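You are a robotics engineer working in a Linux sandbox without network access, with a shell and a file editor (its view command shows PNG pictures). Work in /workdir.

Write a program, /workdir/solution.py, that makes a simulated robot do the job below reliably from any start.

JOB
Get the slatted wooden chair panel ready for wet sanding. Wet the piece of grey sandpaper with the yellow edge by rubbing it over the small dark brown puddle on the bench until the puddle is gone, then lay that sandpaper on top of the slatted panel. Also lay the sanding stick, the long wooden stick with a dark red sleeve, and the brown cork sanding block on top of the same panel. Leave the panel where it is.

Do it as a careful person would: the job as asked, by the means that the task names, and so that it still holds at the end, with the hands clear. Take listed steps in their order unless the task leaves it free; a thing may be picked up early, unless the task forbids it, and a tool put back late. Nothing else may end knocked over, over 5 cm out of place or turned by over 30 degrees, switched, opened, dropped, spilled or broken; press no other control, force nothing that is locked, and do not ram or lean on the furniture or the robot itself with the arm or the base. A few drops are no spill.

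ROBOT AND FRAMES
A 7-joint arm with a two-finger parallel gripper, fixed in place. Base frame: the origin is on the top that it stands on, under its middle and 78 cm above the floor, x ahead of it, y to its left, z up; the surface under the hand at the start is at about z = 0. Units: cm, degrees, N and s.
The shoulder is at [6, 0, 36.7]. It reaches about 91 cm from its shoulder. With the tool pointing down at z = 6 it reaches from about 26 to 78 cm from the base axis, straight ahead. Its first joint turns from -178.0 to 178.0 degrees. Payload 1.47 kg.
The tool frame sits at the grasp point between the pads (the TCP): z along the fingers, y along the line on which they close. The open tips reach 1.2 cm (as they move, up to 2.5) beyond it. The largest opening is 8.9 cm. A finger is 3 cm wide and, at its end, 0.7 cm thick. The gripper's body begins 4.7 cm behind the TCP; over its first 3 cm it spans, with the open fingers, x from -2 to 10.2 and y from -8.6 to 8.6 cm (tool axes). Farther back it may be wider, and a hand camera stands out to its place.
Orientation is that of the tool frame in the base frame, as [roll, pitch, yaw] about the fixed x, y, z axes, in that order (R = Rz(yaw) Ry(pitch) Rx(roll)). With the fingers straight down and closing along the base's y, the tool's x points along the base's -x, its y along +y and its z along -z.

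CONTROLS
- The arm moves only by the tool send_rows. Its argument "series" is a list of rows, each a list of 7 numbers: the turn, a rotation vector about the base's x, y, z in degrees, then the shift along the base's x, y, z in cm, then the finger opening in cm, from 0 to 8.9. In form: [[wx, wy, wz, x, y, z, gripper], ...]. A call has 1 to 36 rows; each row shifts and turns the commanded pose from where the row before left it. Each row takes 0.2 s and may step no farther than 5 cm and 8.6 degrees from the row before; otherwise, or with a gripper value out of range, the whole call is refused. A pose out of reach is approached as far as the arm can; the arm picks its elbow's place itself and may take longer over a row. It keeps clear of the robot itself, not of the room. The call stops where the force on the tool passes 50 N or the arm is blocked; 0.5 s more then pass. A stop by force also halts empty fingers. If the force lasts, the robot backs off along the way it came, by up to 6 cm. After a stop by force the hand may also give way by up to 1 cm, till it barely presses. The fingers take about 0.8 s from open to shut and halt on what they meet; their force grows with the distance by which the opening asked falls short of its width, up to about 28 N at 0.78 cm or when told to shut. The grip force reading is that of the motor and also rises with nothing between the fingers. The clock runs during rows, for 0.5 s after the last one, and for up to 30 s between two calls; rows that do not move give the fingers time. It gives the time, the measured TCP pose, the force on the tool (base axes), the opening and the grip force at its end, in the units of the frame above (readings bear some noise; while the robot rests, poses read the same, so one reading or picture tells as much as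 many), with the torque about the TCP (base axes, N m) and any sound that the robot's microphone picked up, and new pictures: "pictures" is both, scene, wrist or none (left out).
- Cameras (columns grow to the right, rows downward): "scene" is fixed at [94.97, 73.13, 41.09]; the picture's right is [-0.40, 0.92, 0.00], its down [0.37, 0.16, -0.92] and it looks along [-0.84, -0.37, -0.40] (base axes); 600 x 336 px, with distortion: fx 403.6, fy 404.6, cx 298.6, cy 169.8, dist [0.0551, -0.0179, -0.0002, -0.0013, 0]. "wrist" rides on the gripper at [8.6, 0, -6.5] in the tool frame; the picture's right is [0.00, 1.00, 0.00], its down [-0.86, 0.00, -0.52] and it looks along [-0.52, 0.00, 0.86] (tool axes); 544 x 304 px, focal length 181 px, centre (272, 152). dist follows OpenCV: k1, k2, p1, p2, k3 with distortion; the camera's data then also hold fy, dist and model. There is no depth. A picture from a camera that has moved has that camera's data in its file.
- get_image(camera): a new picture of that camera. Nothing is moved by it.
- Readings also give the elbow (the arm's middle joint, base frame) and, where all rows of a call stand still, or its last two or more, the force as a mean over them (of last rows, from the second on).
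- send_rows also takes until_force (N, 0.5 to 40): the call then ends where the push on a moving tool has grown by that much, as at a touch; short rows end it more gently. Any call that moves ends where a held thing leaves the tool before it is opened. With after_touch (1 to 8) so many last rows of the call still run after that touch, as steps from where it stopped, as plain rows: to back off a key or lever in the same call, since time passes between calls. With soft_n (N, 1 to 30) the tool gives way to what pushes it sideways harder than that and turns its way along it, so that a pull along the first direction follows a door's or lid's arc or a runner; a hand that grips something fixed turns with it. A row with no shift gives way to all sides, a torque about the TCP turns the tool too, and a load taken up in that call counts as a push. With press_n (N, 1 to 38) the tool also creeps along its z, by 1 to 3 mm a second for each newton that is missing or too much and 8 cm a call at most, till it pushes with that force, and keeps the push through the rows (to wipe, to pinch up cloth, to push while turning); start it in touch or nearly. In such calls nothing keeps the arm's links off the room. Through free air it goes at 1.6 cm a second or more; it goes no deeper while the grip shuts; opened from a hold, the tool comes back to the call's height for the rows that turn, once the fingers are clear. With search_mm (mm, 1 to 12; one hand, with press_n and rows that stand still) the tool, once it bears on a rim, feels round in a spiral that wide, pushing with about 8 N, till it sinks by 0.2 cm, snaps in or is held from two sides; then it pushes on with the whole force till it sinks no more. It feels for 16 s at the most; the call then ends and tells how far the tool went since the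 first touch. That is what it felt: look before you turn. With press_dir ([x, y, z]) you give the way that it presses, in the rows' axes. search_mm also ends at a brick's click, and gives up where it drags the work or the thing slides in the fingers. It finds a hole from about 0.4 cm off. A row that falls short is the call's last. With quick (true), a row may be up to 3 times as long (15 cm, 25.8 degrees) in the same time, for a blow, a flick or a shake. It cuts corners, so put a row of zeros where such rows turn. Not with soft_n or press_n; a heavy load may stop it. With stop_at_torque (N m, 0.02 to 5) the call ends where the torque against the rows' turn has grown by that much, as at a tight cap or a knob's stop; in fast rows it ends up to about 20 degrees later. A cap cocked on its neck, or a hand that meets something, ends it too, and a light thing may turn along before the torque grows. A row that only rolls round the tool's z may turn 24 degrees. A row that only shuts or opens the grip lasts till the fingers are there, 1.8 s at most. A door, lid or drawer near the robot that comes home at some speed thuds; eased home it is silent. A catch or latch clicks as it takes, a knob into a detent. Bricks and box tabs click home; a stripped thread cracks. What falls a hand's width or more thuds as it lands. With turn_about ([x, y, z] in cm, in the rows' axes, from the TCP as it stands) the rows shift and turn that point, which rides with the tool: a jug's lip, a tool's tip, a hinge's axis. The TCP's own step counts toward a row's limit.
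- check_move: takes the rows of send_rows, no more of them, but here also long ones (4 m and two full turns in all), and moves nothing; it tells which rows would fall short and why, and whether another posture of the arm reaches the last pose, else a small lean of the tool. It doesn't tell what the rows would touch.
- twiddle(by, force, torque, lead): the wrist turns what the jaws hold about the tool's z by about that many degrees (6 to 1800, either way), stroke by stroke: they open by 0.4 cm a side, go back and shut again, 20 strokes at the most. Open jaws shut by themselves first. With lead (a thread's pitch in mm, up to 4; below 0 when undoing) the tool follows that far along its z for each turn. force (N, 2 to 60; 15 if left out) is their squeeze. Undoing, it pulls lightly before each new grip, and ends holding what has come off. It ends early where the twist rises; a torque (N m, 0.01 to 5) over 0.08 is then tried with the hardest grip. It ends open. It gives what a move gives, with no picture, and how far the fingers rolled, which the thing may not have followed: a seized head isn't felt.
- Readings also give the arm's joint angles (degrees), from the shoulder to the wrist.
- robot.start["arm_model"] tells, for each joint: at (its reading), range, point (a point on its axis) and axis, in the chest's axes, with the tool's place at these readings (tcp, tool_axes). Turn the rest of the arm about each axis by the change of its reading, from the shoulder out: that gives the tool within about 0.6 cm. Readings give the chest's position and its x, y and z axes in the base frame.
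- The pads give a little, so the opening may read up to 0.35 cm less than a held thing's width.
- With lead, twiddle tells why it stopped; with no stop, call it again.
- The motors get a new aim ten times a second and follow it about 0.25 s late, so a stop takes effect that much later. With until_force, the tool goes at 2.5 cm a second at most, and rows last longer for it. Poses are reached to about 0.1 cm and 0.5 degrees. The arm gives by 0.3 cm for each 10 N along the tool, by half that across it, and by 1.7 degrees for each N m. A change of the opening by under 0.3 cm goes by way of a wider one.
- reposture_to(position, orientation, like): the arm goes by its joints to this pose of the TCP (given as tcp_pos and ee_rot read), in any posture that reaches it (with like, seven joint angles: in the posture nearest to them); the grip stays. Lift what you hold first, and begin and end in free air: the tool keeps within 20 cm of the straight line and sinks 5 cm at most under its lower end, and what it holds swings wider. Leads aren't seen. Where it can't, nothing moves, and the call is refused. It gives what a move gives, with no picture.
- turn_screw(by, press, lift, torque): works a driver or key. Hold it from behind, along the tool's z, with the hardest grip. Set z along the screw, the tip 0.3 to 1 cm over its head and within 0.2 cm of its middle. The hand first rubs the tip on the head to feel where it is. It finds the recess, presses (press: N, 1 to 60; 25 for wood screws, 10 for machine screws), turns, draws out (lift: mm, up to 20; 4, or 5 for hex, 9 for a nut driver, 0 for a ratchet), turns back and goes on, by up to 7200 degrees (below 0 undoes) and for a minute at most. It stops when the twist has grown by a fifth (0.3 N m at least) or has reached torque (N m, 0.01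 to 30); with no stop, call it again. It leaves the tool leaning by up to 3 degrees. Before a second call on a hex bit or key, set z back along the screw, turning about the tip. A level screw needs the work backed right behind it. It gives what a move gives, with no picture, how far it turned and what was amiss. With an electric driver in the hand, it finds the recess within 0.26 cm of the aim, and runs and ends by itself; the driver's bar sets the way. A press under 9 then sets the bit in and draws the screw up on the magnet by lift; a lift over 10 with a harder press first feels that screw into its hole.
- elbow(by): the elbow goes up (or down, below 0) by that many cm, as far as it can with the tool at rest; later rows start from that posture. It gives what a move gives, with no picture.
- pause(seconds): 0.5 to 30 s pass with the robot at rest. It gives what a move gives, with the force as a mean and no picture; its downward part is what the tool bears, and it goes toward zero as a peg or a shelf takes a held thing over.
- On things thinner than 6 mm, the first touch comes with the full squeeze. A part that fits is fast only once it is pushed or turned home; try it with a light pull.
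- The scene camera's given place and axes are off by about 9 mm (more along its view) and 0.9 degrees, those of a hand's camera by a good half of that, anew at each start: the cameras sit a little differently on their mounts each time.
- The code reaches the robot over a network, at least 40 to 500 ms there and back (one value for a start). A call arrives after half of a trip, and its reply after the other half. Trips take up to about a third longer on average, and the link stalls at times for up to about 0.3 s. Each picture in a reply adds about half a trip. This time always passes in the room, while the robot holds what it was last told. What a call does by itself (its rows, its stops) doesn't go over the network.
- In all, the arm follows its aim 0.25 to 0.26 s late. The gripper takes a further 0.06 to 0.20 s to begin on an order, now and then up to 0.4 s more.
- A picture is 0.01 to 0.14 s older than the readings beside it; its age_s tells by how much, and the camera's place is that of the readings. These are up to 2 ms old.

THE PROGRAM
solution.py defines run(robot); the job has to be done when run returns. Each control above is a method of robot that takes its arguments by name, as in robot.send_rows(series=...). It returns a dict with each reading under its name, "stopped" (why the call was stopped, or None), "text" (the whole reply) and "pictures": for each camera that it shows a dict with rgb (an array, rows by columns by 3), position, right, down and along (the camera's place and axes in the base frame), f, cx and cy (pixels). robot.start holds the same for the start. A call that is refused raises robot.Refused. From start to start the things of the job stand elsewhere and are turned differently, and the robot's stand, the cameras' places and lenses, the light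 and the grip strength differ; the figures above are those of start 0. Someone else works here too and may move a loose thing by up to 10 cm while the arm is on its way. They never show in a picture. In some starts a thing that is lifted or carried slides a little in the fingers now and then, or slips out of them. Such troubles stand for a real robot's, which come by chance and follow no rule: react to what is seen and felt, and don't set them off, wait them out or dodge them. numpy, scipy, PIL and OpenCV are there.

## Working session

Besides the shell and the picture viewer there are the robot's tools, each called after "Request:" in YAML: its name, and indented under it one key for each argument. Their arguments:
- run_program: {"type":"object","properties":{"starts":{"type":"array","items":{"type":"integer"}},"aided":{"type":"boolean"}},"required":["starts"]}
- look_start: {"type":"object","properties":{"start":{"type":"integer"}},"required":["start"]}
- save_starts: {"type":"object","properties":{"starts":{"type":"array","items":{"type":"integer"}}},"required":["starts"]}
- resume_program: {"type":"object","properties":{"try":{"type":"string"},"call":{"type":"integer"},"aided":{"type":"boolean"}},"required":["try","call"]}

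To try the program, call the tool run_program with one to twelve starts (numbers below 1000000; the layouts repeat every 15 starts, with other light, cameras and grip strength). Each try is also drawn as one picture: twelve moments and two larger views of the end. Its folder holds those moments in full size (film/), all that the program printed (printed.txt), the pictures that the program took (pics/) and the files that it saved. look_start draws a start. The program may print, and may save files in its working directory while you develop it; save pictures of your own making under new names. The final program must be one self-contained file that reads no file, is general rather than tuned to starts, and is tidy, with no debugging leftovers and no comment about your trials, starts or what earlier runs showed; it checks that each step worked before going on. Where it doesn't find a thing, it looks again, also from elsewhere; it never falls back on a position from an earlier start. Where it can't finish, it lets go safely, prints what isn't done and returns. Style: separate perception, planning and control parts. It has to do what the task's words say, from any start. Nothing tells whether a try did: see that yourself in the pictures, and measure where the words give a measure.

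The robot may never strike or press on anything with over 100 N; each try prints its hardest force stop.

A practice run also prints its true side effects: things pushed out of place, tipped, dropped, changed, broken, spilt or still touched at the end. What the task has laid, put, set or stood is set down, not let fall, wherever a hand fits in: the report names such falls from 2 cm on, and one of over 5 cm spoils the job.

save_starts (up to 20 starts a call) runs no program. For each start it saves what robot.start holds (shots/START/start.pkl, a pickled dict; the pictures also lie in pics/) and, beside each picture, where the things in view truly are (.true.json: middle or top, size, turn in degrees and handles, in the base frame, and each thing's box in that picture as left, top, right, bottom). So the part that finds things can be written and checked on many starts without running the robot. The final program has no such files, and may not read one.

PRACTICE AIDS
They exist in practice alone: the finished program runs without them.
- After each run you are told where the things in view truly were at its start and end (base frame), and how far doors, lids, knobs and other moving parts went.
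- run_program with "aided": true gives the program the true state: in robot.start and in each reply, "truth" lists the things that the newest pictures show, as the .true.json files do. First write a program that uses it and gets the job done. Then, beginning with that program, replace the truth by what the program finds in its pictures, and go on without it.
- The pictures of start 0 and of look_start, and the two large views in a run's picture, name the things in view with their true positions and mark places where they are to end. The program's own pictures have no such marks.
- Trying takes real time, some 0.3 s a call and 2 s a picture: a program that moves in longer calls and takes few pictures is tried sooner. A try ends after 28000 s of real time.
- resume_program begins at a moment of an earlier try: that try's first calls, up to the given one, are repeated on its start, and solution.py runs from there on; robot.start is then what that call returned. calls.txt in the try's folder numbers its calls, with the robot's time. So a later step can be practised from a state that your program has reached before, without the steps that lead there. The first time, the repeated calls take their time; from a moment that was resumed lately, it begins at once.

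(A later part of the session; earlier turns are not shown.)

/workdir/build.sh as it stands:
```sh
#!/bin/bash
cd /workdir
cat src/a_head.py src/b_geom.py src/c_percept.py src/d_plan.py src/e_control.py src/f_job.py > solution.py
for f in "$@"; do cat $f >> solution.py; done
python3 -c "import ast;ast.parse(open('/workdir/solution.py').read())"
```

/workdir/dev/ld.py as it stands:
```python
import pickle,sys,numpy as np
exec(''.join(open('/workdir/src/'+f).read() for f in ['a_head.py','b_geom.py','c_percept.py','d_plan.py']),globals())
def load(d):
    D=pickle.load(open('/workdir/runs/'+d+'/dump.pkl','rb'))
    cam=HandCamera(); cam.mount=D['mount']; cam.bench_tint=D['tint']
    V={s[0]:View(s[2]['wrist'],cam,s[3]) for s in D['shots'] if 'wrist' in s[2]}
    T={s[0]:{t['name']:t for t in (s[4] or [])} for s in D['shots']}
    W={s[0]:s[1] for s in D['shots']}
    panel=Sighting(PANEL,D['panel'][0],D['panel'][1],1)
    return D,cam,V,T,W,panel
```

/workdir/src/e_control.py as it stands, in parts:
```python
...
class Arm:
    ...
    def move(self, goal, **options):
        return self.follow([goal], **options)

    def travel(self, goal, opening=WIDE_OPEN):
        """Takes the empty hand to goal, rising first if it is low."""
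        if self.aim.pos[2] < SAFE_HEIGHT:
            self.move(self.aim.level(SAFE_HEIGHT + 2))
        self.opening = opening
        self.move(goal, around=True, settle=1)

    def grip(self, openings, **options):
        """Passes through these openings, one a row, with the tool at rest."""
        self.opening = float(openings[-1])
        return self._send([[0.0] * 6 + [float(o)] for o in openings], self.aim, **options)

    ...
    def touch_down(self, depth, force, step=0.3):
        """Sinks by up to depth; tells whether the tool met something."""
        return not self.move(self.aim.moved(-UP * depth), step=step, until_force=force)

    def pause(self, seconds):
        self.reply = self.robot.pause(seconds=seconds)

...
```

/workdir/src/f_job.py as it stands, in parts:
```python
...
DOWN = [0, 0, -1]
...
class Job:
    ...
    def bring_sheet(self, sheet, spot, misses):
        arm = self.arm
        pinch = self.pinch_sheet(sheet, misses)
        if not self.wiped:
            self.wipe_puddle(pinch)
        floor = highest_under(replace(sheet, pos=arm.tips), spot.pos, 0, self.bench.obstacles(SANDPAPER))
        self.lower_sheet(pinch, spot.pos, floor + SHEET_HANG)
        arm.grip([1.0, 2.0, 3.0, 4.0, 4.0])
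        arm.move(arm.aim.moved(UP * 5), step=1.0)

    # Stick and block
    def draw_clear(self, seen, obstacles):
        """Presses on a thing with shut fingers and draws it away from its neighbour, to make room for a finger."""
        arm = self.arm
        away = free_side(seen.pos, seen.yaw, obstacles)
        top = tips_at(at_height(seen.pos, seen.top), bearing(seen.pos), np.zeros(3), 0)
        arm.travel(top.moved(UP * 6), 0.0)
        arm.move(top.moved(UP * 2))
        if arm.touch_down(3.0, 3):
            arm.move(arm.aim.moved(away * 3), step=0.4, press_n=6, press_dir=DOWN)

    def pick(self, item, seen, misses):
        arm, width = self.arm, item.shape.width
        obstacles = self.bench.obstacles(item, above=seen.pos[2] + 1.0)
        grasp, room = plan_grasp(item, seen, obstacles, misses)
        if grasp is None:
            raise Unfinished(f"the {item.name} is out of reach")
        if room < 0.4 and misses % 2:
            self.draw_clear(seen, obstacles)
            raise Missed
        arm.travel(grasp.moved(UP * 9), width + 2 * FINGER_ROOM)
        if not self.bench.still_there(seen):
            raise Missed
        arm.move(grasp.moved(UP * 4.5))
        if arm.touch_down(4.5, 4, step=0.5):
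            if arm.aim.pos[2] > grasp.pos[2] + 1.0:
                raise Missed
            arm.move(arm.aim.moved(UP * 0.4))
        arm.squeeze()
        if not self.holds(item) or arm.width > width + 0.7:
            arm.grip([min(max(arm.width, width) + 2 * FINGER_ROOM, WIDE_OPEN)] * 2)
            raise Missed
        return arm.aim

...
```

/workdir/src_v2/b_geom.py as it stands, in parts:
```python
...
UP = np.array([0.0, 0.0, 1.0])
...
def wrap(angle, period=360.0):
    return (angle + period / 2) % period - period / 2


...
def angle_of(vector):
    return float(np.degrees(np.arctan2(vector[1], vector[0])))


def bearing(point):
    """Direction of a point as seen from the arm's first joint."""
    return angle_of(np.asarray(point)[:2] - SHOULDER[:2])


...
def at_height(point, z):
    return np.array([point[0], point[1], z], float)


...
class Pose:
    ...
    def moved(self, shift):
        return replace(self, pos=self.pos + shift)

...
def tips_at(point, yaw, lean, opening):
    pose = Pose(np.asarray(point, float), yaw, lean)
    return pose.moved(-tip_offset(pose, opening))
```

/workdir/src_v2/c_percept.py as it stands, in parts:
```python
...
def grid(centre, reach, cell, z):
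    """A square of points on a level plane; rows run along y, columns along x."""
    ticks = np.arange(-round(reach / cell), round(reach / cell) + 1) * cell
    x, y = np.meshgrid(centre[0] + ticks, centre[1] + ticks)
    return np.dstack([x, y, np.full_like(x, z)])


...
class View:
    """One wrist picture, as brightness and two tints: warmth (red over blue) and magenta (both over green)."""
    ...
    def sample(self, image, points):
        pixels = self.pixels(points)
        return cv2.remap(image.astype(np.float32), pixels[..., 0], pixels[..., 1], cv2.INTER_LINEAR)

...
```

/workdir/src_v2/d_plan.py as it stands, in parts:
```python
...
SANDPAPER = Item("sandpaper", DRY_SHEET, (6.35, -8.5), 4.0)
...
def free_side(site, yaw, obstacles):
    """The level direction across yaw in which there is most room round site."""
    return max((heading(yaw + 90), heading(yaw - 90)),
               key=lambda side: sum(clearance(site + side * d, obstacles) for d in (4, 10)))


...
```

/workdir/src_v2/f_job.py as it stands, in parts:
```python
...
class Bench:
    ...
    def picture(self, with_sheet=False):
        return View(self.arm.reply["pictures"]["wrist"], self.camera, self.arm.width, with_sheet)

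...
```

View /workdir/runs/028_start12/film.png

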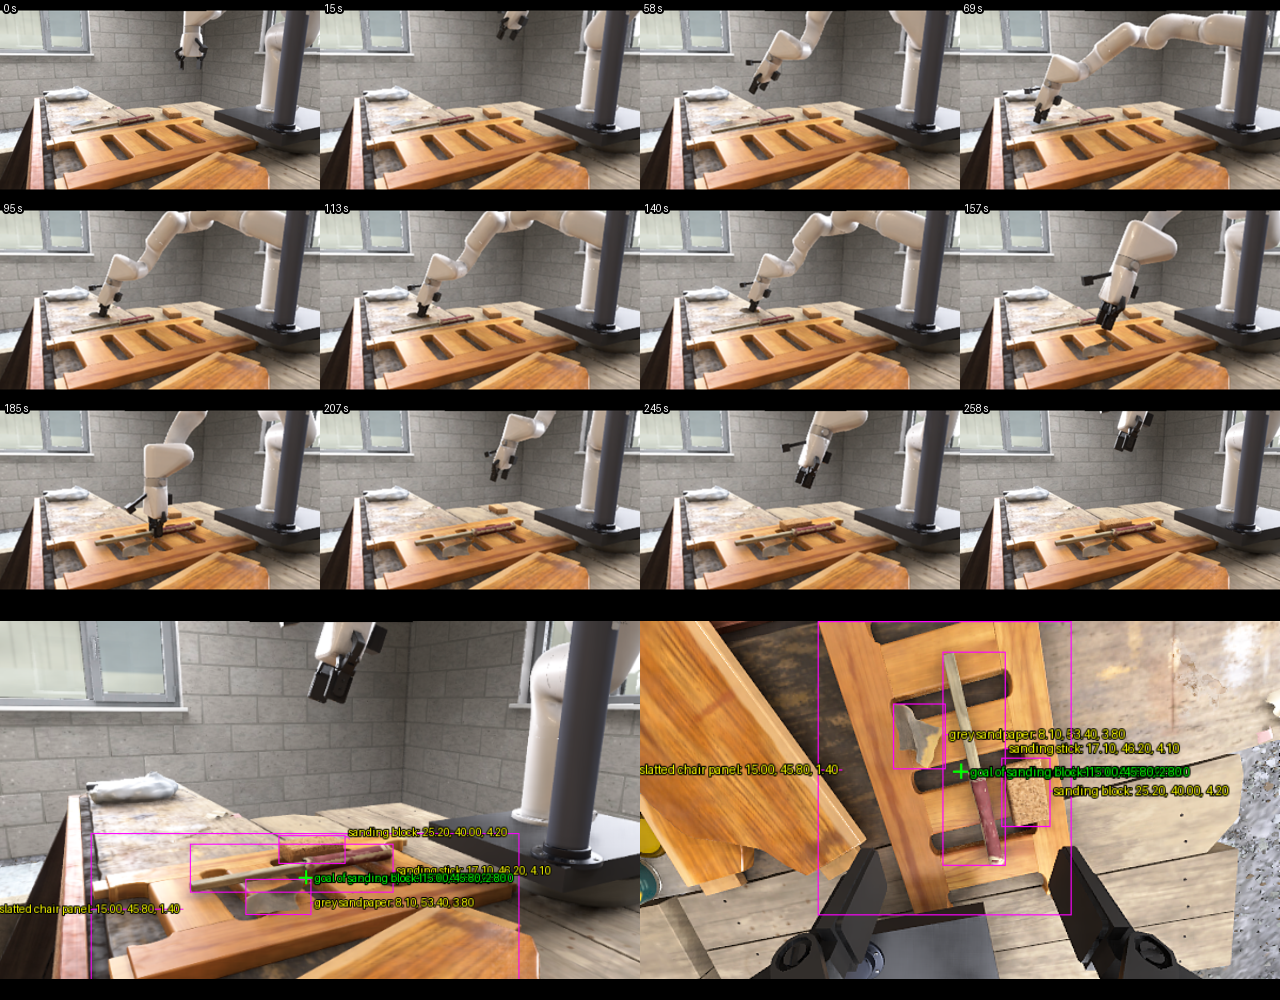

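```bash
cd /workdir && python3 - <<'E'
p='src/f_job.py'; s=open(p).read()
old=s[s.index('        away = free_side(seen.pos, seen.yaw, obstacles)\n'):s.index('    def pick(')]
new='''        away = free_side(seen.pos, seen.yaw, obstacles)
        yaw = bearing(seen.pos) + wrap(angle_of(away) - bearing(seen.pos), 180)
        top = tips_at(at_height(seen.pos - away * 0.3, seen.top), yaw, np.zeros(3), 0)
        arm.travel(top.moved(UP * 6), 0.0)
        arm.move(top.moved(UP * 2))
        if arm.touch_down(3.0, 3):
            arm.move(arm.aim.moved(away * 3.2), step=0.4, press_n=6, press_dir=DOWN)

'''
s=s.replace(old,new)
s=s.replace('''        arm.grip([1.0, 2.0, 3.0, 4.0, 4.0])
        arm.move(arm.aim.moved(UP * 5), step=1.0)
''','''        self.spread_sheet()

    def spread_sheet(self):
        arm = self.arm
        arm.grip([1.0, 2.0, 3.0, 4.0, 4.0])
        arm.move(arm.aim.moved(UP * 5), step=1.0)
''')
open(p,'w').write(s)
E
cat > dev/flat.py <<'E'


import os, re
ITEMS = (SANDPAPER,)
def _truth(self, tag):
    a = self.arm; here = a.aim; o = a.opening
    a.grip([a.opening] * 5, pictures='wrist')
    t = [t for t in a.reply['truth'] if t['name'] == 'grey sandpaper']
    print(tag, t and (t[0]['lies_open'], t[0]['top_z'], t[0]['centre']))
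def _spread(self):
    k = int(re.findall(r'start(\d+)', os.getcwd())[0]); arm = self.arm
    F, W = [(0, 4), (3, 4.5), (6, 4.5), (3, 6.0), (6, 6.0), (10, 6.0)][k % 6]
    print('F', F, 'W', W)
    press = dict(press_n=F, press_dir=DOWN) if F else {}
    if F: arm.grip([0] * 3, **press)
    arm.grip(list(np.arange(0.5, W + 0.1, 0.5)) + [W] * 2, **press)
    low = arm.aim
    arm.move(arm.aim.moved(UP * 6), step=1.0); _truth(self, 'opened')
    # iron the ridge with shut fingers
    arm.grip([0] * 5); arm.move(low.moved(UP * 3.5)); arm.touch_down(4, 4); arm.grip([0] * 5, press_n=8, press_dir=DOWN)
    arm.move(arm.aim.moved(UP * 6), step=1.0); _truth(self, 'ironed')
    arm.pause(10); _truth(self, 'later')
Job.spread_sheet = _spread
E
./build.sh dev/hook.py dev/flat.py
```

```text
(no output)
```

Request:
run_program:
  starts: [0,1,2,3,4,5,6,7,8,9,10,11]
  aided: true

```text
start 0: the program ran to its end; ended at 251 s after 83 calls; force stops 0; side effects: none; picture: runs/029_start0/film.png
truly, at the start (base frame, cm): grey sandpaper middle [49.0, 63.6, 0.2], its own corners [[51.4, 70.0, 0.4], [44.2, 67.3, 0.2], [46.9, 57.9, 1.1], [54.2, 59.6, 0.0]], 100% lying open; slatted chair panel middle [10.0, 45.8, 1.4], turned 92.0 degrees; sanding stick middle [35.3, 51.8, 1.4], turned -82.0 degrees; sanding block middle [39.9, 16.6, 1.5], turned -8.0 degrees
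truly, at the end (base frame, cm): grey sandpaper middle [2.6, 53.7, 3.7], its own corners [[-1.0, 59.3, 3.2], [-1.1, 51.5, 2.7], [4.4, 48.4, 5.2], [7.6, 54.5, 2.7]], 74% lying open; slatted chair panel middle [10.0, 45.8, 1.4], turned 92.0 degrees; sanding stick middle [35.3, 51.8, 1.4], turned -82.0 degrees; sanding block middle [39.9, 16.6, 1.5], turned -8.0 degrees
F 0 W 4
opened (0.73, 6.2, [2.3, 53.5, 3.8])
ironed (0.74, 6.2, [2.6, 53.7, 3.7])
later (0.74, 6.2, [2.6, 53.7, 3.7])
Done.
left0.074 left0.071

start 1: the program ran to its end; ended at 181 s after 70 calls; force stops 0; side effects: none; picture: runs/029_start1/film.png
truly, at the start (base frame, cm): grey sandpaper middle [49.0, 63.6, 0.2], its own corners [[51.4, 70.0, 0.4], [44.2, 67.3, 0.2], [46.9, 57.9, 1.1], [54.2, 59.6, 0.0]], 100% lying open; slatted chair panel middle [10.0, 45.8, 1.4], turned 92.0 degrees; sanding stick middle [36.2, 50.7, 1.4], turned -80.0 degrees; sanding block middle [39.0, 19.6, 1.5], turned -146.0 degrees
truly, at the end (base frame, cm): grey sandpaper middle [2.5, 53.5, 3.4], its own corners [[0.4, 59.8, 4.5], [-2.8, 53.0, 2.7], [4.4, 47.7, 3.2], [8.0, 54.3, 3.4]], 92% lying open; slatted chair panel middle [10.0, 45.8, 1.4], turned 92.0 degrees; sanding stick middle [36.2, 50.7, 1.4], turned -80.0 degrees; sanding block middle [39.0, 19.6, 1.5], turned -146.0 degrees
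F 3 W 4.5
opened (0.92, 4.8, [2.1, 53.4, 3.4])
ironed (0.92, 4.8, [2.5, 53.5, 3.4])
later (0.92, 4.8, [2.5, 53.5, 3.4])
Done.
left0.023

start 2: the program ran to its end; ended at 172 s after 67 calls; force stops 0; side effects: none; picture: runs/029_start2/film.png
truly, at the start (base frame, cm): grey sandpaper middle [54.0, 63.6, 0.2], its own corners [[56.4, 70.0, 0.4], [49.2, 67.3, 0.2], [51.9, 57.9, 1.1], [59.2, 59.6, 0.0]], 100% lying open; slatted chair panel middle [15.0, 45.8, 1.4], turned 92.0 degrees; sanding stick middle [37.9, 56.2, 1.4], turned 87.0 degrees; sanding block middle [41.8, 24.1, 1.5], turned 117.0 degrees
truly, at the end (base frame, cm): grey sandpaper middle [6.4, 53.7, 3.4], its own corners [[4.3, 59.7, 4.8], [1.0, 53.0, 3.6], [8.5, 48.0, 3.4], [12.2, 54.7, 3.9]], 97% lying open; slatted chair panel middle [15.0, 45.8, 1.4], turned 92.0 degrees; sanding stick middle [37.9, 56.2, 1.4], turned 87.0 degrees; sanding block middle [41.8, 24.1, 1.5], turned 117.0 degrees
F 6 W 4.5
opened (0.92, 5.1, [6.4, 53.6, 3.3])
ironed (0.97, 5.0, [6.4, 53.7, 3.4])
later (0.97, 5.0, [6.4, 53.7, 3.4])
Done.
left0.007

start 3: the program ran to its end; ended at 191 s after 68 calls; force stops 0; side effects: none; picture: runs/029_start3/film.png
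truly, at the start (base frame, cm): grey sandpaper middle [54.0, 63.6, 0.2], its own corners [[56.4, 70.0, 0.4], [49.2, 67.3, 0.2], [51.9, 57.9, 1.1], [59.2, 59.6, 0.0]], 100% lying open; slatted chair panel middle [15.0, 45.8, 1.4], turned 92.0 degrees; sanding stick middle [40.5, 48.0, 1.4], turned 93.0 degrees; sanding block middle [42.4, 16.9, 1.5], turned -100.0 degrees
truly, at the end (base frame, cm): grey sandpaper middle [5.6, 53.3, 3.8], its own corners [[3.3, 59.1, 5.4], [0.4, 52.0, 4.6], [7.8, 47.7, 3.7], [10.8, 54.3, 5.4]], 93% lying open; slatted chair panel middle [15.0, 45.8, 1.4], turned 92.0 degrees; sanding stick middle [40.5, 48.0, 1.4], turned 93.0 degrees; sanding block middle [42.4, 16.9, 1.5], turned -100.0 degrees
F 3 W 6.0
opened (0.91, 4.7, [5.9, 53.1, 3.4])
ironed (0.93, 5.4, [5.6, 53.3, 3.8])
later (0.93, 5.4, [5.6, 53.3, 3.8])
Done.
left0.034

start 4: the program ran to its end; ended at 188 s after 68 calls; force stops 0; side effects: none; picture: runs/029_start4/film.png
truly, at the start (base frame, cm): grey sandpaper middle [59.0, 63.6, 0.2], its own corners [[61.4, 70.0, 0.4], [54.2, 67.3, 0.2], [56.9, 57.9, 1.1], [64.2, 59.6, 0.0]], 100% lying open; slatted chair panel middle [20.0, 45.8, 1.4], turned 92.0 degrees; sanding stick middle [46.2, 50.7, 1.4], turned -80.0 degrees; sanding block middle [49.0, 23.3, 1.5], turned -46.0 degrees
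truly, at the end (base frame, cm): grey sandpaper middle [10.9, 52.4, 3.6], its own corners [[8.3, 58.4, 4.4], [5.8, 51.2, 4.3], [12.5, 46.9, 3.5], [16.4, 53.1, 5.1]], 93% lying open; slatted chair panel middle [20.0, 45.8, 1.4], turned 92.0 degrees; sanding stick middle [46.2, 50.7, 1.4], turned -80.0 degrees; sanding block middle [49.0, 23.3, 1.5], turned -46.0 degrees
F 6 W 6.0
opened (0.91, 5.1, [10.8, 52.3, 3.2])
ironed (0.93, 5.1, [10.9, 52.4, 3.6])
later (0.93, 5.1, [10.9, 52.4, 3.6])
Done.
left0.040

start 5: the program ran to its end; ended at 251 s after 99 calls; force stops 0; side effects: none; picture: runs/029_start5/film.png
truly, at the start (base frame, cm): grey sandpaper middle [59.0, 63.6, 0.2], its own corners [[61.4, 70.0, 0.4], [54.2, 67.3, 0.2], [56.9, 57.9, 1.1], [64.2, 59.6, 0.0]], 100% lying open; slatted chair panel middle [20.0, 45.8, 1.4], turned 92.0 degrees; sanding stick middle [48.5, 53.3, 1.4], turned 101.0 degrees; sanding block middle [52.9, 24.0, 1.5], turned 154.0 degrees
truly, at the end (base frame, cm): grey sandpaper middle [7.7, 46.6, 4.4], its own corners [[7.6, 50.5, 8.1], [7.6, 46.0, 6.8], [9.1, 42.3, 5.6], [3.1, 45.7, 3.8]], 50% lying open; slatted chair panel middle [20.0, 45.8, 1.4], turned 92.0 degrees; sanding stick middle [48.5, 53.3, 1.4], turned 101.0 degrees; sanding block middle [52.9, 24.0, 1.5], turned 154.0 degrees
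F 10 W 6.0
opened (0.93, 4.8, [11.6, 52.7, 3.2])
ironed (0.48, 12.0, [11.1, 53.4, 9.2])
later (0.48, 12.0, [11.1, 53.4, 9.2])
F 10 W 6.0
opened (0.54, 8.5, [9.2, 51.2, 4.3])
ironed (0.47, 12.7, [10.4, 51.1, 10.0])
later (0.47, 12.7, [10.4, 51.1, 10.0])
Done.
left0.022

start 6: the program ran to its end; ended at 181 s after 66 calls; force stops 0; side effects: none; picture: runs/029_start6/film.png
truly, at the start (base frame, cm): grey sandpaper middle [54.0, 63.6, 0.2], its own corners [[56.4, 70.0, 0.4], [49.2, 67.3, 0.2], [51.9, 57.9, 1.1], [59.2, 59.6, 0.0]], 100% lying open; slatted chair panel middle [15.0, 45.8, 1.4], turned 92.0 degrees; sanding stick middle [41.0, 48.1, 1.4], turned 100.0 degrees; sanding block middle [40.3, 21.0, 1.5], turned -122.0 degrees
truly, at the end (base frame, cm): grey sandpaper middle [6.6, 53.4, 3.4], its own corners [[3.6, 59.2, 4.1], [1.8, 51.9, 3.4], [8.2, 47.8, 3.5], [11.7, 54.2, 5.3]], 89% lying open; slatted chair panel middle [15.0, 45.8, 1.4], turned 92.0 degrees; sanding stick middle [41.0, 48.1, 1.4], turned 100.0 degrees; sanding block middle [40.3, 21.0, 1.5], turned -122.0 degrees
F 0 W 4
opened (0.81, 5.4, [6.2, 53.3, 3.5])
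ironed (0.89, 5.3, [6.6, 53.4, 3.4])
later (0.89, 5.3, [6.6, 53.4, 3.4])
Done.
left0.017

start 7: the program ran to its end; ended at 184 s after 67 calls; force stops 0; side effects: none; picture: runs/029_start7/film.png
truly, at the start (base frame, cm): grey sandpaper middle [49.0, 63.6, 0.2], its own corners [[51.4, 70.0, 0.4], [44.2, 67.3, 0.2], [46.9, 57.9, 1.1], [54.2, 59.6, 0.0]], 100% lying open; slatted chair panel middle [10.0, 45.8, 1.4], turned 92.0 degrees; sanding stick middle [33.6, 50.9, 1.4], turned -85.0 degrees; sanding block middle [42.7, 24.6, 1.5], turned 69.0 degrees
truly, at the end (base frame, cm): grey sandpaper middle [1.8, 53.5, 3.5], its own corners [[-0.8, 59.4, 4.4], [-3.5, 52.4, 2.9], [3.4, 48.1, 4.6], [7.2, 54.8, 5.2]], 93% lying open; slatted chair panel middle [10.0, 45.8, 1.4], turned 92.0 degrees; sanding stick middle [33.6, 50.9, 1.4], turned -85.0 degrees; sanding block middle [42.7, 24.6, 1.5], turned 69.0 degrees
F 3 W 4.5
opened (0.89, 5.4, [1.9, 53.3, 3.4])
ironed (0.93, 5.2, [1.8, 53.5, 3.5])
later (0.93, 5.2, [1.8, 53.5, 3.5])
Done.
left0.016

start 8: the program ran to its end; ended at 237 s after 83 calls; force stops 0; side effects: none; picture: runs/029_start8/film.png
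truly, at the start (base frame, cm): grey sandpaper middle [62.0, 28.0, 0.2], its own corners [[68.2, 30.9, 0.4], [61.2, 34.1, 0.2], [56.4, 25.5, 1.1], [62.8, 21.5, 0.0]], 100% lying open; slatted chair panel middle [21.7, 43.0, 1.4], turned 47.0 degrees; sanding stick middle [48.5, 28.5, 1.4], turned 51.0 degrees; sanding block middle [24.5, 8.0, 1.5], turned -94.0 degrees; crumpled sandpaper scrap middle [58.3, -0.4, 0.4], its own corners [[59.9, 0.0, 0.1], [57.7, 1.1, 0.0], [56.6, -0.9, 0.0], [59.1, -1.8, 0.1]], 100% lying open; crumpled paper scrap middle [63.6, 0.9, 0.6], its own corners [[65.8, 3.4, 0.3], [61.9, 4.2, 0.4], [61.4, -2.0, 0.0], [66.0, -2.4, 0.1]], 100% lying open
truly, at the end (base frame, cm): grey sandpaper middle [20.2, 54.9, 3.9], its own corners [[22.0, 60.8, 4.8], [15.9, 56.5, 5.7], [19.6, 50.5, 5.7], [24.7, 53.5, 4.9]], 71% lying open; slatted chair panel middle [21.7, 43.0, 1.4], turned 47.0 degrees; sanding stick middle [48.5, 28.5, 1.4], turned 51.0 degrees; sanding block middle [24.5, 8.0, 1.5], turned -94.0 degrees
F 6 W 4.5
opened (0.72, 6.2, [20.6, 55.2, 3.8])
ironed (0.71, 5.7, [20.2, 54.9, 3.9])
later (0.71, 5.7, [20.2, 54.9, 3.9])
Done.
left0.090 left0.089

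start 9: the program ran to its end; ended at 181 s after 67 calls; force stops 0; side effects: none; picture: runs/029_start9/film.png
truly, at the start (base frame, cm): grey sandpaper middle [54.0, 63.6, 0.2], its own corners [[56.4, 70.0, 0.4], [49.2, 67.3, 0.2], [51.9, 57.9, 1.1], [59.2, 59.6, 0.0]], 100% lying open; slatted chair panel middle [15.0, 45.8, 1.4], turned 92.0 degrees; sanding stick middle [41.2, 50.7, 1.4], turned -80.0 degrees; sanding block middle [38.8, 19.3, 1.5], turned 96.0 degrees
truly, at the end (base frame, cm): grey sandpaper middle [8.6, 53.4, 3.7], its own corners [[5.8, 59.3, 4.2], [4.6, 51.8, 2.7], [9.4, 47.8, 3.5], [13.7, 54.0, 2.7]], 77% lying open; slatted chair panel middle [15.0, 45.8, 1.4], turned 92.0 degrees; sanding stick middle [41.2, 50.7, 1.4], turned -80.0 degrees; sanding block middle [38.8, 19.3, 1.5], turned 96.0 degrees
F 3 W 6.0
opened (0.77, 5.7, [8.5, 53.4, 3.7])
ironed (0.77, 5.2, [8.6, 53.4, 3.7])
later (0.77, 5.2, [8.6, 53.4, 3.7])
Done.
left0.005

start 10: the program ran to its end; ended at 195 s after 68 calls; force stops 0; side effects: none; picture: runs/029_start10/film.png
truly, at the start (base frame, cm): grey sandpaper middle [49.0, 63.6, 0.2], its own corners [[51.4, 70.0, 0.4], [44.2, 67.3, 0.2], [46.9, 57.9, 1.1], [54.2, 59.6, 0.0]], 100% lying open; slatted chair panel middle [10.0, 45.8, 1.4], turned 92.0 degrees; sanding stick middle [32.0, 47.1, 1.4], turned -92.0 degrees; sanding block middle [43.1, 20.0, 1.5], turned -119.0 degrees
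truly, at the end (base frame, cm): grey sandpaper middle [1.1, 53.2, 3.4], its own corners [[-1.8, 59.2, 4.0], [-4.4, 52.0, 3.2], [3.6, 47.7, 3.2], [6.7, 54.3, 4.7]], 99% lying open; slatted chair panel middle [10.0, 45.8, 1.4], turned 92.0 degrees; sanding stick middle [32.0, 47.1, 1.4], turned -92.0 degrees; sanding block middle [43.1, 20.0, 1.5], turned -119.0 degrees
F 6 W 6.0
opened (0.98, 4.1, [1.1, 53.2, 3.3])
ironed (0.99, 4.7, [1.1, 53.2, 3.4])
later (0.99, 4.7, [1.1, 53.2, 3.4])
Done.
left0.011

start 11: the program ran to its end; ended at 191 s after 68 calls; force stops 0; side effects: none; picture: runs/029_start11/film.png
truly, at the start (base frame, cm): grey sandpaper middle [49.0, 63.6, 0.2], its own corners [[51.4, 70.0, 0.4], [44.2, 67.3, 0.2], [46.9, 57.9, 1.1], [54.2, 59.6, 0.0]], 100% lying open; slatted chair panel middle [10.0, 45.8, 1.4], turned 92.0 degrees; sanding stick middle [34.7, 51.6, 1.4], turned 90.0 degrees; sanding block middle [41.2, 25.5, 1.5], turned -149.0 degrees
truly, at the end (base frame, cm): grey sandpaper middle [2.6, 53.2, 3.3], its own corners [[-0.7, 59.1, 3.6], [-2.1, 51.5, 2.7], [4.7, 47.7, 3.8], [8.1, 54.1, 2.7]], 85% lying open; slatted chair panel middle [10.0, 45.8, 1.4], turned 92.0 degrees; sanding stick middle [34.7, 51.6, 1.4], turned 90.0 degrees; sanding block middle [41.2, 25.5, 1.5], turned -149.0 degrees
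F 10 W 6.0
opened (0.86, 4.9, [2.0, 53.0, 3.3])
ironed (0.85, 4.8, [2.6, 53.2, 3.3])
later (0.85, 4.8, [2.6, 53.2, 3.3])
Done.
left0.030
```

```bash
cd /workdir && cat dev/res2.py && python3 dev/res2.py '029_*'; sed -n '/pinch_sheet\/touch_down/,/liquid_left/p' runs/029_start0/log.txt | cut -c1-150;  sed -n '/pinch_sheet\/touch_down/,/liquid_left/p' runs/029_start8/log.txt | cut -c1-150
```

```text
exec(open('/workdir/dev/ld.py').read())
import glob
ims=[]
for d in sorted(sum([glob.glob('/workdir/runs/'+a) for a in sys.argv[1:]],[])):
    d=d.split('/')[-1]; D,cam,V,T,W,panel=load(d)
    site=D['puddle']; pts=grid(site,11,0.08,0); v=V[sorted(V)[-2]]
    im=v.sample(v.picture['rgb'],pts)[::-1,:,::-1].clip(0,255).astype(np.uint8).copy()
    cv2.putText(im,d+' %.3f'%liquid_left(View(D['bare'],cam,8.9),v,site)[0],(4,14),0,0.45,(0,0,255),1); ims.append(im)
while len(ims)%4: ims.append(ims[0]*0)
cv2.imwrite('/workdir/tmp/a.png',np.vstack([np.hstack(ims[i:i+4]) for i in range(0,len(ims),4)]))
23 t55.7 bring/bring_sheet/pinch_sheet/touch_down p[48.6, 62.99, 2.78] F[0.2, 1.0, 0.7] w4.49 g0.2 in row 13: the force on the tool changed by as much
24 t58.9 bring/bring_sheet/pinch_sheet/grip p[48.65, 63.22, 2.91] F[-1.0, 1.1, 6.2] w0.65 g3.0   
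25 t65.7 bring_sheet/pinch_sheet/squeeze/grip p[48.61, 63.25, 2.89] F[-0.8, 0.5, 6.6] w0.14 g26.8   
26 t67.1 bring_sheet/pinch_sheet/squeeze/grip p[48.61, 63.25, 2.89] F[-1.7, 1.0, 6.4] w0.14 g26.6   
27 t68.5 bring/bring_sheet/pinch_sheet p[47.7, 61.8, 5.05] F[-0.3, 0.6, -0.1] w0.14 g26.2   
   # off [-0.07 -0.21 -0.84]
28 t70.6 bring_sheet/wipe_puddle/lower_sheet/carry p[52.29, 52.05, 4.41] F[0.2, 0.3, 0.5] w0.14 g26.2   
29 t72.9 bring_sheet/wipe_puddle/lower_sheet/touch_down p[52.39, 52.12, 3.0] F[1.4, -0.1, 0.7] w0.14 g26.4 in row 7: the force on the tool changed by 
30 t74.3 lower_sheet/confirm_hold/squeeze/grip p[52.37, 52.13, 3.01] F[1.5, -0.1, 0.2] w0.14 g27.1   
31 t82.2 bring/bring_sheet/wipe_puddle/carry p[52.4, 52.12, 2.93] F[1.0, 0.3, 1.0] w0.14 g26.5   
32 t83.8 bring_sheet/wipe_puddle/draw_sheet/grip p[52.4, 52.12, 2.93] F[-0.4, 0.5, 2.8] w0.93 g0.1   
33 t84.8 bring/bring_sheet/wipe_puddle/draw_sheet p[52.34, 52.1, 3.1] F[0.1, 0.7, -0.9] w0.93 g0.0   
34 t88.6 bring_sheet/wipe_puddle/draw_sheet/pause p[52.36, 52.12, 3.12] F[0.4, 0.5, -0.2] w0.93 g0.0   
35 t92.4 bring/bring_sheet/wipe_puddle/draw_sheet p[48.57, 55.59, 3.01] F[0.0, -0.1, 0.4] w0.93 g0.1   
36 t100.5 bring/bring_sheet/wipe_puddle/draw_sheet p[51.92, 52.75, 3.01] F[-0.5, 0.0, -0.4] w0.97 g0.0   
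37 t108.5 bring/bring_sheet/wipe_puddle/draw_sheet p[55.17, 49.71, 3.0] F[-0.5, 0.1, 0.2] w0.97 g0.1   
38 t116.5 bring/bring_sheet/wipe_puddle/draw_sheet p[58.37, 46.9, 3.02] F[-0.4, -0.2, 0.7] w0.97 g0.1   
39 t120.7 bring/bring_sheet/wipe_puddle/draw_sheet p[59.77, 45.53, 2.96] F[-0.2, -0.3, -0.7] w0.97 g0.4   
40 t121.7 bring/bring_sheet/wipe_puddle/draw_sheet p[59.89, 45.59, 2.89] F[-0.5, -0.3, 0.5] w0.97 g0.6   
41 t127.9 draw_sheet/confirm_hold/squeeze/grip p[59.9, 45.6, 2.91] F[0.8, 0.3, 2.2] w0.19 g8.6   
42 t129.3 draw_sheet/confirm_hold/squeeze/grip p[59.9, 45.6, 2.91] F[0.6, 0.4, 2.4] w0.19 g8.6   
43 t131.2 bring/bring_sheet/wipe_puddle/carry p[59.25, 43.39, 6.95] F[0.1, 0.1, 0.5] w0.19 g8.3   paper[59.8, 44.2, 4.3] stick[35.3, 51.8, 1.4]y-82 t0
   # liquid_left 0.074 [51.1 53.6  0. ]
23 t52.1 bring/bring_sheet/pinch_sheet/touch_down p[61.18, 27.66, 2.79] F[-0.8, -0.6, 1.1] w4.53 g0.3 in row 14: the force on the tool changed by as m
24 t55.4 bring/bring_sheet/pinch_sheet/grip p[61.39, 27.8, 2.91] F[-0.3, 0.3, 7.4] w0.68 g4.9   
25 t61.6 bring_sheet/pinch_sheet/squeeze/grip p[61.38, 27.78, 2.91] F[-0.4, 0.8, 7.6] w0.68 g4.8   
26 t63.0 bring/bring_sheet/pinch_sheet p[59.79, 27.03, 5.52] F[-0.7, 0.8, 0.8] w0.65 g3.5   
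   # off [-0.25 -0.08 -0.39]
27 t64.9 bring_sheet/wipe_puddle/lower_sheet/carry p[56.21, 17.98, 3.67] F[0.2, 0.1, 0.8] w0.65 g3.2   
   # off [-0.17 -0.12 -0.59]
28 t66.7 bring_sheet/wipe_puddle/lower_sheet/touch_down p[56.18, 18.03, 2.95] F[0.5, -0.3, 1.6] w0.65 g3.9 in row 5: the force on the tool changed by 
29 t68.0 lower_sheet/confirm_hold/squeeze/grip p[56.11, 17.98, 2.97] F[0.4, -0.6, 1.2] w0.65 g3.9   
30 t75.7 bring/bring_sheet/wipe_puddle/carry p[56.19, 17.95, 2.92] F[0.4, 0.4, 1.6] w0.65 g3.8   
31 t76.8 bring_sheet/wipe_puddle/draw_sheet/grip p[56.16, 17.93, 2.92] F[-0.8, -0.7, 2.4] w1.04 g0.3   
32 t77.8 bring/bring_sheet/wipe_puddle/draw_sheet p[56.13, 17.92, 3.0] F[-0.2, -0.2, 1.0] w1.04 g0.3   
33 t81.5 bring_sheet/wipe_puddle/draw_sheet/pause p[56.16, 17.93, 3.03] F[0.3, -0.4, 0.5] w1.04 g0.9   
34 t85.2 bring/bring_sheet/wipe_puddle/draw_sheet p[54.59, 22.77, 3.08] F[-0.2, 1.0, 0.7] w1.04 g1.0   
35 t93.1 bring/bring_sheet/wipe_puddle/draw_sheet p[56.08, 18.83, 3.11] F[0.5, 0.8, -0.3] w1.04 g0.8   
36 t101.0 bring/bring_sheet/wipe_puddle/draw_sheet p[57.55, 14.75, 3.09] F[-0.7, -0.4, -0.8] w1.04 g0.1   
37 t108.9 bring/bring_sheet/wipe_puddle/draw_sheet p[58.97, 10.9, 3.06] F[-0.4, 0.5, 0.3] w1.04 g0.6   
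38 t113.0 bring/bring_sheet/wipe_puddle/draw_sheet p[59.58, 8.98, 3.04] F[0.0, -0.9, 0.0] w1.04 g0.8   
   # off [-0.18  0.28 -0.08]
39 t113.9 bring/bring_sheet/wipe_puddle/draw_sheet p[59.6, 8.97, 2.97] F[-0.5, 0.5, 0.3] w1.04 g0.9   
   # off [-0.16  0.27  0.  ]
40 t115.8 draw_sheet/confirm_hold/squeeze/grip p[59.61, 8.98, 2.97] F[0.9, -0.9, 2.0] w0.16 g27.9   
   # off [-0.15  0.28  0.  ]
41 t117.2 draw_sheet/confirm_hold/squeeze/grip p[59.62, 8.98, 2.98] F[0.1, 0.2, 1.4] w0.16 g27.3   
   # off [-0.14  0.28  0.01]
42 t118.9 bring/bring_sheet/wipe_puddle/carry p[58.07, 7.32, 6.92] F[0.2, 0.0, 0.8] w0.16 g27.6   paper[58.8, 7.7, 4.9] stick[48.5, 28.5, 1.4]y51 t0 b
   # liquid_left 0.09 [56.75 20.55  0.  ]
```

View /workdir/tmp/a.png

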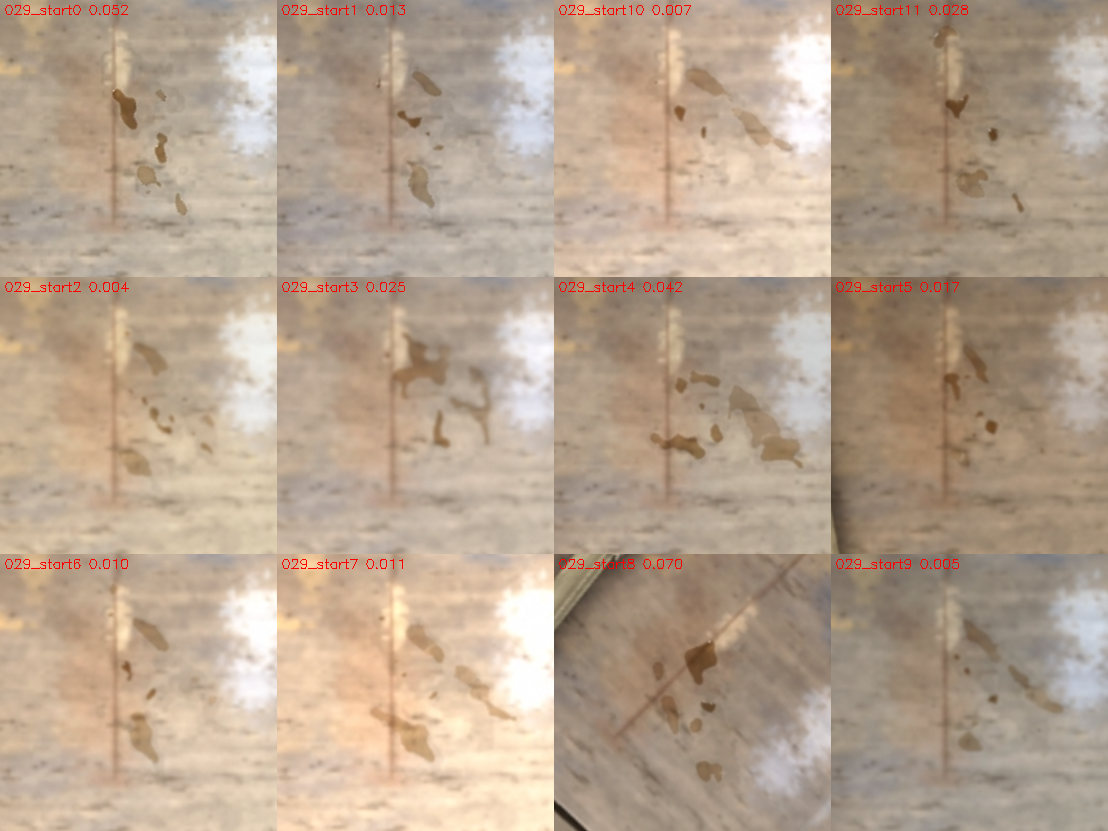

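```bash
cd /workdir && ls -la dev/ | head -60; for f in dev/y[0-9]*.py; do echo "== $f"; cat $f; done | cut -c1-230 | head -220
```

```text
total 200
drwxr-xr-x  2 agent agent 4096 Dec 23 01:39 .
drwxr-xr-x 11 agent agent 4096 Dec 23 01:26 ..
-rw-r--r--  1 agent agent 2776 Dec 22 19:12 base.py
-rw-r--r--  1 agent agent  280 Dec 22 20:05 data.py
-rw-r--r--  1 agent agent  517 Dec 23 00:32 dropsheet.py
-rw-r--r--  1 agent agent  717 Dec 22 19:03 e1.py
-rw-r--r--  1 agent agent 1236 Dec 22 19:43 e10.py
-rw-r--r--  1 agent agent 1036 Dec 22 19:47 e11.py
-rw-r--r--  1 agent agent  984 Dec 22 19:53 e12.py
-rw-r--r--  1 agent agent 2572 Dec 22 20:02 e13.py
-rw-r--r--  1 agent agent 1253 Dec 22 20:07 e14.py
-rw-r--r--  1 agent agent 1354 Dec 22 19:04 e2.py
-rw-r--r--  1 agent agent 1326 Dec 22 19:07 e3.py
-rw-r--r--  1 agent agent  780 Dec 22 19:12 e4.py
-rw-r--r--  1 agent agent  990 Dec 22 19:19 e5.py
-rw-r--r--  1 agent agent  888 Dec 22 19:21 e6.py
-rw-r--r--  1 agent agent 1259 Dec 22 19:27 e7.py
-rw-r--r--  1 agent agent 1397 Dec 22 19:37 e8.py
-rw-r--r--  1 agent agent 1269 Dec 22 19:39 e9.py
-rw-r--r--  1 agent agent 3358 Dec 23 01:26 faults.py
-rw-r--r--  1 agent agent 1038 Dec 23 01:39 flat.py
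-rw-r--r--  1 agent agent 3538 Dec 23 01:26 hook.py
-rw-r--r--  1 agent agent  564 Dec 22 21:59 ld.py
-rw-r--r--  1 agent agent  624 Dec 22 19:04 mont.py
-rw-r--r--  1 agent agent 1352 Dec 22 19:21 od.py
-rw-r--r--  1 agent agent 1207 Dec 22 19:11 ortho.py
-rw-r--r--  1 agent agent  732 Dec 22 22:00 res.py
-rw-r--r--  1 agent agent  599 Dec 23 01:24 res2.py
-rw-r--r--  1 agent agent 1068 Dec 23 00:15 t1.py
-rw-r--r--  1 agent agent 1101 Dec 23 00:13 t2.py
-rw-r--r--  1 agent agent  661 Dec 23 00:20 t3.py
-rw-r--r--  1 agent agent  936 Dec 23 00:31 t4.py
-rw-r--r--  1 agent agent  841 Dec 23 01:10 t5.py
-rw-r--r--  1 agent agent  895 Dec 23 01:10 t6.py
-rw-r--r--  1 agent agent  367 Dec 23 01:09 t7.py
-rw-r--r--  1 agent agent  513 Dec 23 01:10 t8.py
-rw-r--r--  1 agent agent  689 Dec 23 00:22 truthsheet.py
-rw-r--r--  1 agent agent  485 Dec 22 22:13 x1.py
-rw-r--r--  1 agent agent  319 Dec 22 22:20 x2.py
-rw-r--r--  1 agent agent  596 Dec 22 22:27 x3.py
-rw-r--r--  1 agent agent  165 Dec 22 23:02 x4.py
-rw-r--r--  1 agent agent 2092 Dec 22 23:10 xa.py
-rw-r--r--  1 agent agent 1108 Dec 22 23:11 xb.py
-rw-r--r--  1 agent agent  907 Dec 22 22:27 xh.py
-rw-r--r--  1 agent agent 2502 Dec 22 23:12 y1.py
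-rw-r--r--  1 agent agent 1280 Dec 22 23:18 y2.py
-rw-r--r--  1 agent agent  650 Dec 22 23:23 y3.py
-rw-r--r--  1 agent agent  583 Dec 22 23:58 y4.py
-rw-r--r--  1 agent agent 2332 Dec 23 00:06 ya.py
-rw-r--r--  1 agent agent 2627 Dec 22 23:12 yh.py
== dev/y1.py
def P2(x,tag='P2'):
    x.rub([(0,0)]+lanes([0,-1.5,1.5],2.5),2); x.loose([(0,0),(0,-3),(0,4),(0,0)],wait=3); x.wait(3); x.go((0,-8.5,0.35)); x.regrip(tag)
def A(x):
    x.pinch(); P2(x); x.rub(lanes([-3,0,3,6],6),2,1.2); x.look('smearG'); x.down(0,0); x.loose([(0,0),(0,-3),(0,4),(0,-8.5)],wait=3); x.regrip('loose')
def B(x):
    x.pinch(); x.rub(spiral(4.5,0.5,3),3,0.7); x.rub(spiral(4.5,0.5,2),3,0.9); x.loose([(0,0),(0,2),(0,-2),(0,0)],0.3,0.05,1.2,5); x.wait(5); x.regrip('P1',1.2)
    x.down(2,0); x.loose([(2,0),(2,3),(2,-3),(2,0)],0.3,0.05,1.2,5); x.wait(5); x.regrip('P1b',1.2)
def C(x):
    x.pinch(); P2(x); x.down(0,0); x.loose(lanes([-3,0,3,6],6,(0,-9)),2.5); x.regrip('smearL'); x.down(0,0); x.loose(lanes_u([-6,-2,2,6],-5,7,(0,-9)),2.5); x.regrip('smearL2')
def D(x):
    x.pinch(); x.rub([(0,0)]+lanes([0,-3,3],6),2,2.0); x.look('wideG'); x.down(0,0); x.loose(lanes([3,0,-3],5,(0,-9)),0.6); x.regrip('loose')
def E(x):
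    x.pinch(); x.rub([(0,0)]+lanes([0,-1.5,1.5,3],3.5),15); x.look('15N'); x.rub(lanes([-3,-1.5,0,1.5,3,4.5],5),15,1.2); x.look('15Nb')
def F(x):
    x.pinch(); x.down(0,0); x.loose([(0,0),(0,-3),(0,4),(0,-3),(0,4),(0,-9)],0.35,0.2,2.5,5); x.regrip('open2.5')
    x.down(0,0); x.loose([(0,0),(0,4),(0,-9)],0.35,0.2,2.5,5); x.regrip('again')
def G(x):
    x.pinch(); x.down(-2,0); x.loose([(-2,0),(-2,-3),(-2,3),(-2,0),(-11,0)],0.3,wait=5); x.regrip('inward')
    x.down(3,0); x.loose([(3,0),(-11,0)],0.3,wait=5); x.regrip('inward2')
def H(x):
    x.pinch(); x.down(-1.5,0); x.loose(spiral(0.5,4,4,(-1.5,0))+[(-1.5,-9)],0.6,wait=3); x.regrip('spiralout')
    x.down(3.5,0); x.loose(spiral(5,0.5,3,(-1.5,0))+[(-1.5,-9)],0.6); x.regrip('spiralin')
def I(x):
    x.pinch(); x.down(-1.5,0,0.8); x.go(*[(u,v,0.8) for u,v in lanes([-1.5]*4,3.5,(-1.5,-9))],step=0.5); x.look('Ghover')
    x.down(-1.5,0,1.2); x.go(*[(u,v,1.2) for u,v in lanes([-3,0,3],5,(-1.5,-9))],step=0.5); x.look('Ghover2')
def J(x):
    x.tilt=3; x.pinch(inward=0.5,tilt=12); P2(x,'upright'); x.down(0,0); x.loose([(0,0),(0,4),(0,-8.5)],wait=3); x.regrip('again')
def K(x):
    x.pinch(); x.down(-1.5,7); x.loose([(-1.5,7),(-1.5,-9)],0.08); x.regrip('creep'); x.down(-1.5,-8); x.loose([(-1.5,-8),(-1.5,7)],0.12); x.regrip('back')
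def L(x):
    x.pinch(); x.down(-1.5,0); x.loose(lanes([-1.5]*14,2.5,(-1.5,0)),1.6,0.15,1.0); x.go((-1.5,-9,0.3),step=1.5); x.regrip('scrub')
    x.down(-1.5,0); x.loose(lanes([-1.5,1.5]*5,4,(-1.5,-9)),2.5,0.15,1.0); x.regrip('scrub2')
VARIANTS=[A,B,C,D,E,F,G,H,I,J,K,L]
== dev/y2.py
def A(x):
    x.pinch(); x.down(-1.5,7); x.loose([(-1.5,7),(-1.5,-9)],0.04); x.regrip('creep.04')
def B(x):
    x.pinch(); x.down(-1.5,7); x.loose([(-1.5,7),(-1.5,-9)],0.16); x.regrip('creep.16'); x.wait(20); x.down(-1,8); x.loose([(-1,8),(-1,-9)],0.16); x.regrip('again')
def C(x):
    x.pinch(); x.rub([(-1,6),(-1,-8)],15,0.1); x.look('creep15N'); x.wait(20); x.rub([(1,7),(1,-8)],15,0.15); x.look('again'); x.rub([(3,7),(3,-8)],15,0.15); x.look('again')
def D(x):
    x.pinch(); x.rub([(0,0)]+lanes([0,-1.5,1.5,3],3.5),25); x.look('25N'); x.wait(20); x.rub(lanes([-3,-1.5,0,1.5,3,4.5],5),25,0.6); x.look('25Nb'); x.wait(20); x.rub(lanes_u([-4,-3,-2,-1,0,1,2,3,4],-3,5),25,0.8); x.look('25Nc')
def E(x):
    x.pinch(); x.down(6,0); x.loose([(6,0),(-11,0)],0.08); x.regrip('creep in')
def F(x):
    x.pinch(); x.down(-1.5,7,0.8); x.go((-1.5,-9,0.8),step=0.08); x.look('creepG.8'); x.wait(20); x.down(-1,8,0.8); x.go((-1,-9,0.8),step=0.16); x.look('again')
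def G(x):
    x.pinch(); x.down(-1.5,-7); x.loose([(-1.5,-7),(-1.5,8)],0.08); x.regrip('creep rev')
def H(x):
    x.pinch(opening=6.5,inward=1); x.down(-1,7); x.loose([(-1,7),(-1,-9)],0.08); x.regrip('bigfold')
    x.down(-1,7); x.loose([(-1,7),(-1,-9)],0.16,z=0.15,opening=3); x.regrip('again')
VARIANTS=[A,B,C,D,E,F,G,H]
== dev/y3.py
US=[-1.5,0.5,-2.5,1.5,-1.5,0,-1]
def A(x):
    x.pinch()
    for k,u in enumerate(US):
        x.down(u,8); x.loose([(u,8),(u,-10)],0.2); x.regrip('L.2'); x.wait(10)
def B(x):
    x.pinch()
    for k,u in enumerate(US):
        x.down(u,8,0.4); x.go((u,-10,0.4),step=0.2); x.look('G.2'); x.wait(10)
def C(x):
    x.pinch()
    for k,u in enumerate(US):
        x.down(u,8); x.loose([(u,8),(u,-10)],0.3 if k==0 else 1.2); x.regrip('Lfast'); x.wait(10)
def D(x):
    x.pinch()
    for k,u in enumerate(US):
        x.down(u,8,0.2); x.loose([(u,8),(u,-10)],0.25,z=0.2,opening=1.0 if k==0 else 3.0); x.regrip('Lwide',-0.1); x.wait(10)
VARIANTS=[A,B,C,D]
== dev/y4.py
def again(x):
    x.down(0,8); x.loose([(0,8),(0,-10)],0.16); x.regrip('again')
def A(x):
    x.pinch(); x.rub([(0,0)]+lanes([0,-1.5,1.5],2.5),2); x.loose([(0,0),(0,-3),(0,4),(0,0)],wait=3); x.wait(3); x.go((0,-10,0.35)); x.regrip('P2'); again(x)
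def B(x):
    x.pinch(); x.rub([(0,0)]+lanes([0,-1.5,1.5],2.5),2); x.loose([(0,0),(0,5)],wait=3); x.go((0,-10,0.35),step=0.12); x.regrip('rubcreep'); again(x)
def C(x):
    x.pinch(); x.rub([(-.5,0)]+lanes([-.5,-.5],2,(-.5,3)),1); x.loose([(-.5,3),(-.5,6)]); x.go((-.5,-10,0.35),step=0.08); x.regrip('short'); again(x)
VARIANTS=[A,B,C]
```

```bash
cd /workdir && cat > dev/res3.py <<'E'
exec(open('/workdir/dev/ld.py').read())
import glob
rows=[]
for d in sorted(sum([glob.glob('/workdir/runs/'+a) for a in sys.argv[1:]],[])):
    d=d.split('/')[-1]; D,cam,V,T,W,panel=load(d)
    site=D['puddle']; pts=grid(site,11,0.075,0); b=View(D['bare'],cam,8.9)
    vs=[b]+[V[n] for n in sorted(V) if 'wipe_puddle' in W[n]]+[V[sorted(V)[-2]]]
    ims=[]
    for v in vs:
        im=v.sample(v.picture['rgb'],pts)[::-1,:,::-1].clip(0,255).astype(np.uint8).copy()
        cv2.putText(im,d,(4,14),0,0.45,(0,0,255),1); ims.append(im)
    rows.append(ims)
n=max(map(len,rows))
cv2.imwrite('/workdir/tmp/a.png',np.vstack([np.hstack(r+[r[0]*0]*(n-len(r))) for r in rows]))
E
python3 dev/res3.py 029_start0 029_start8 028_start0 028_start1
```

```text
(no output)
```

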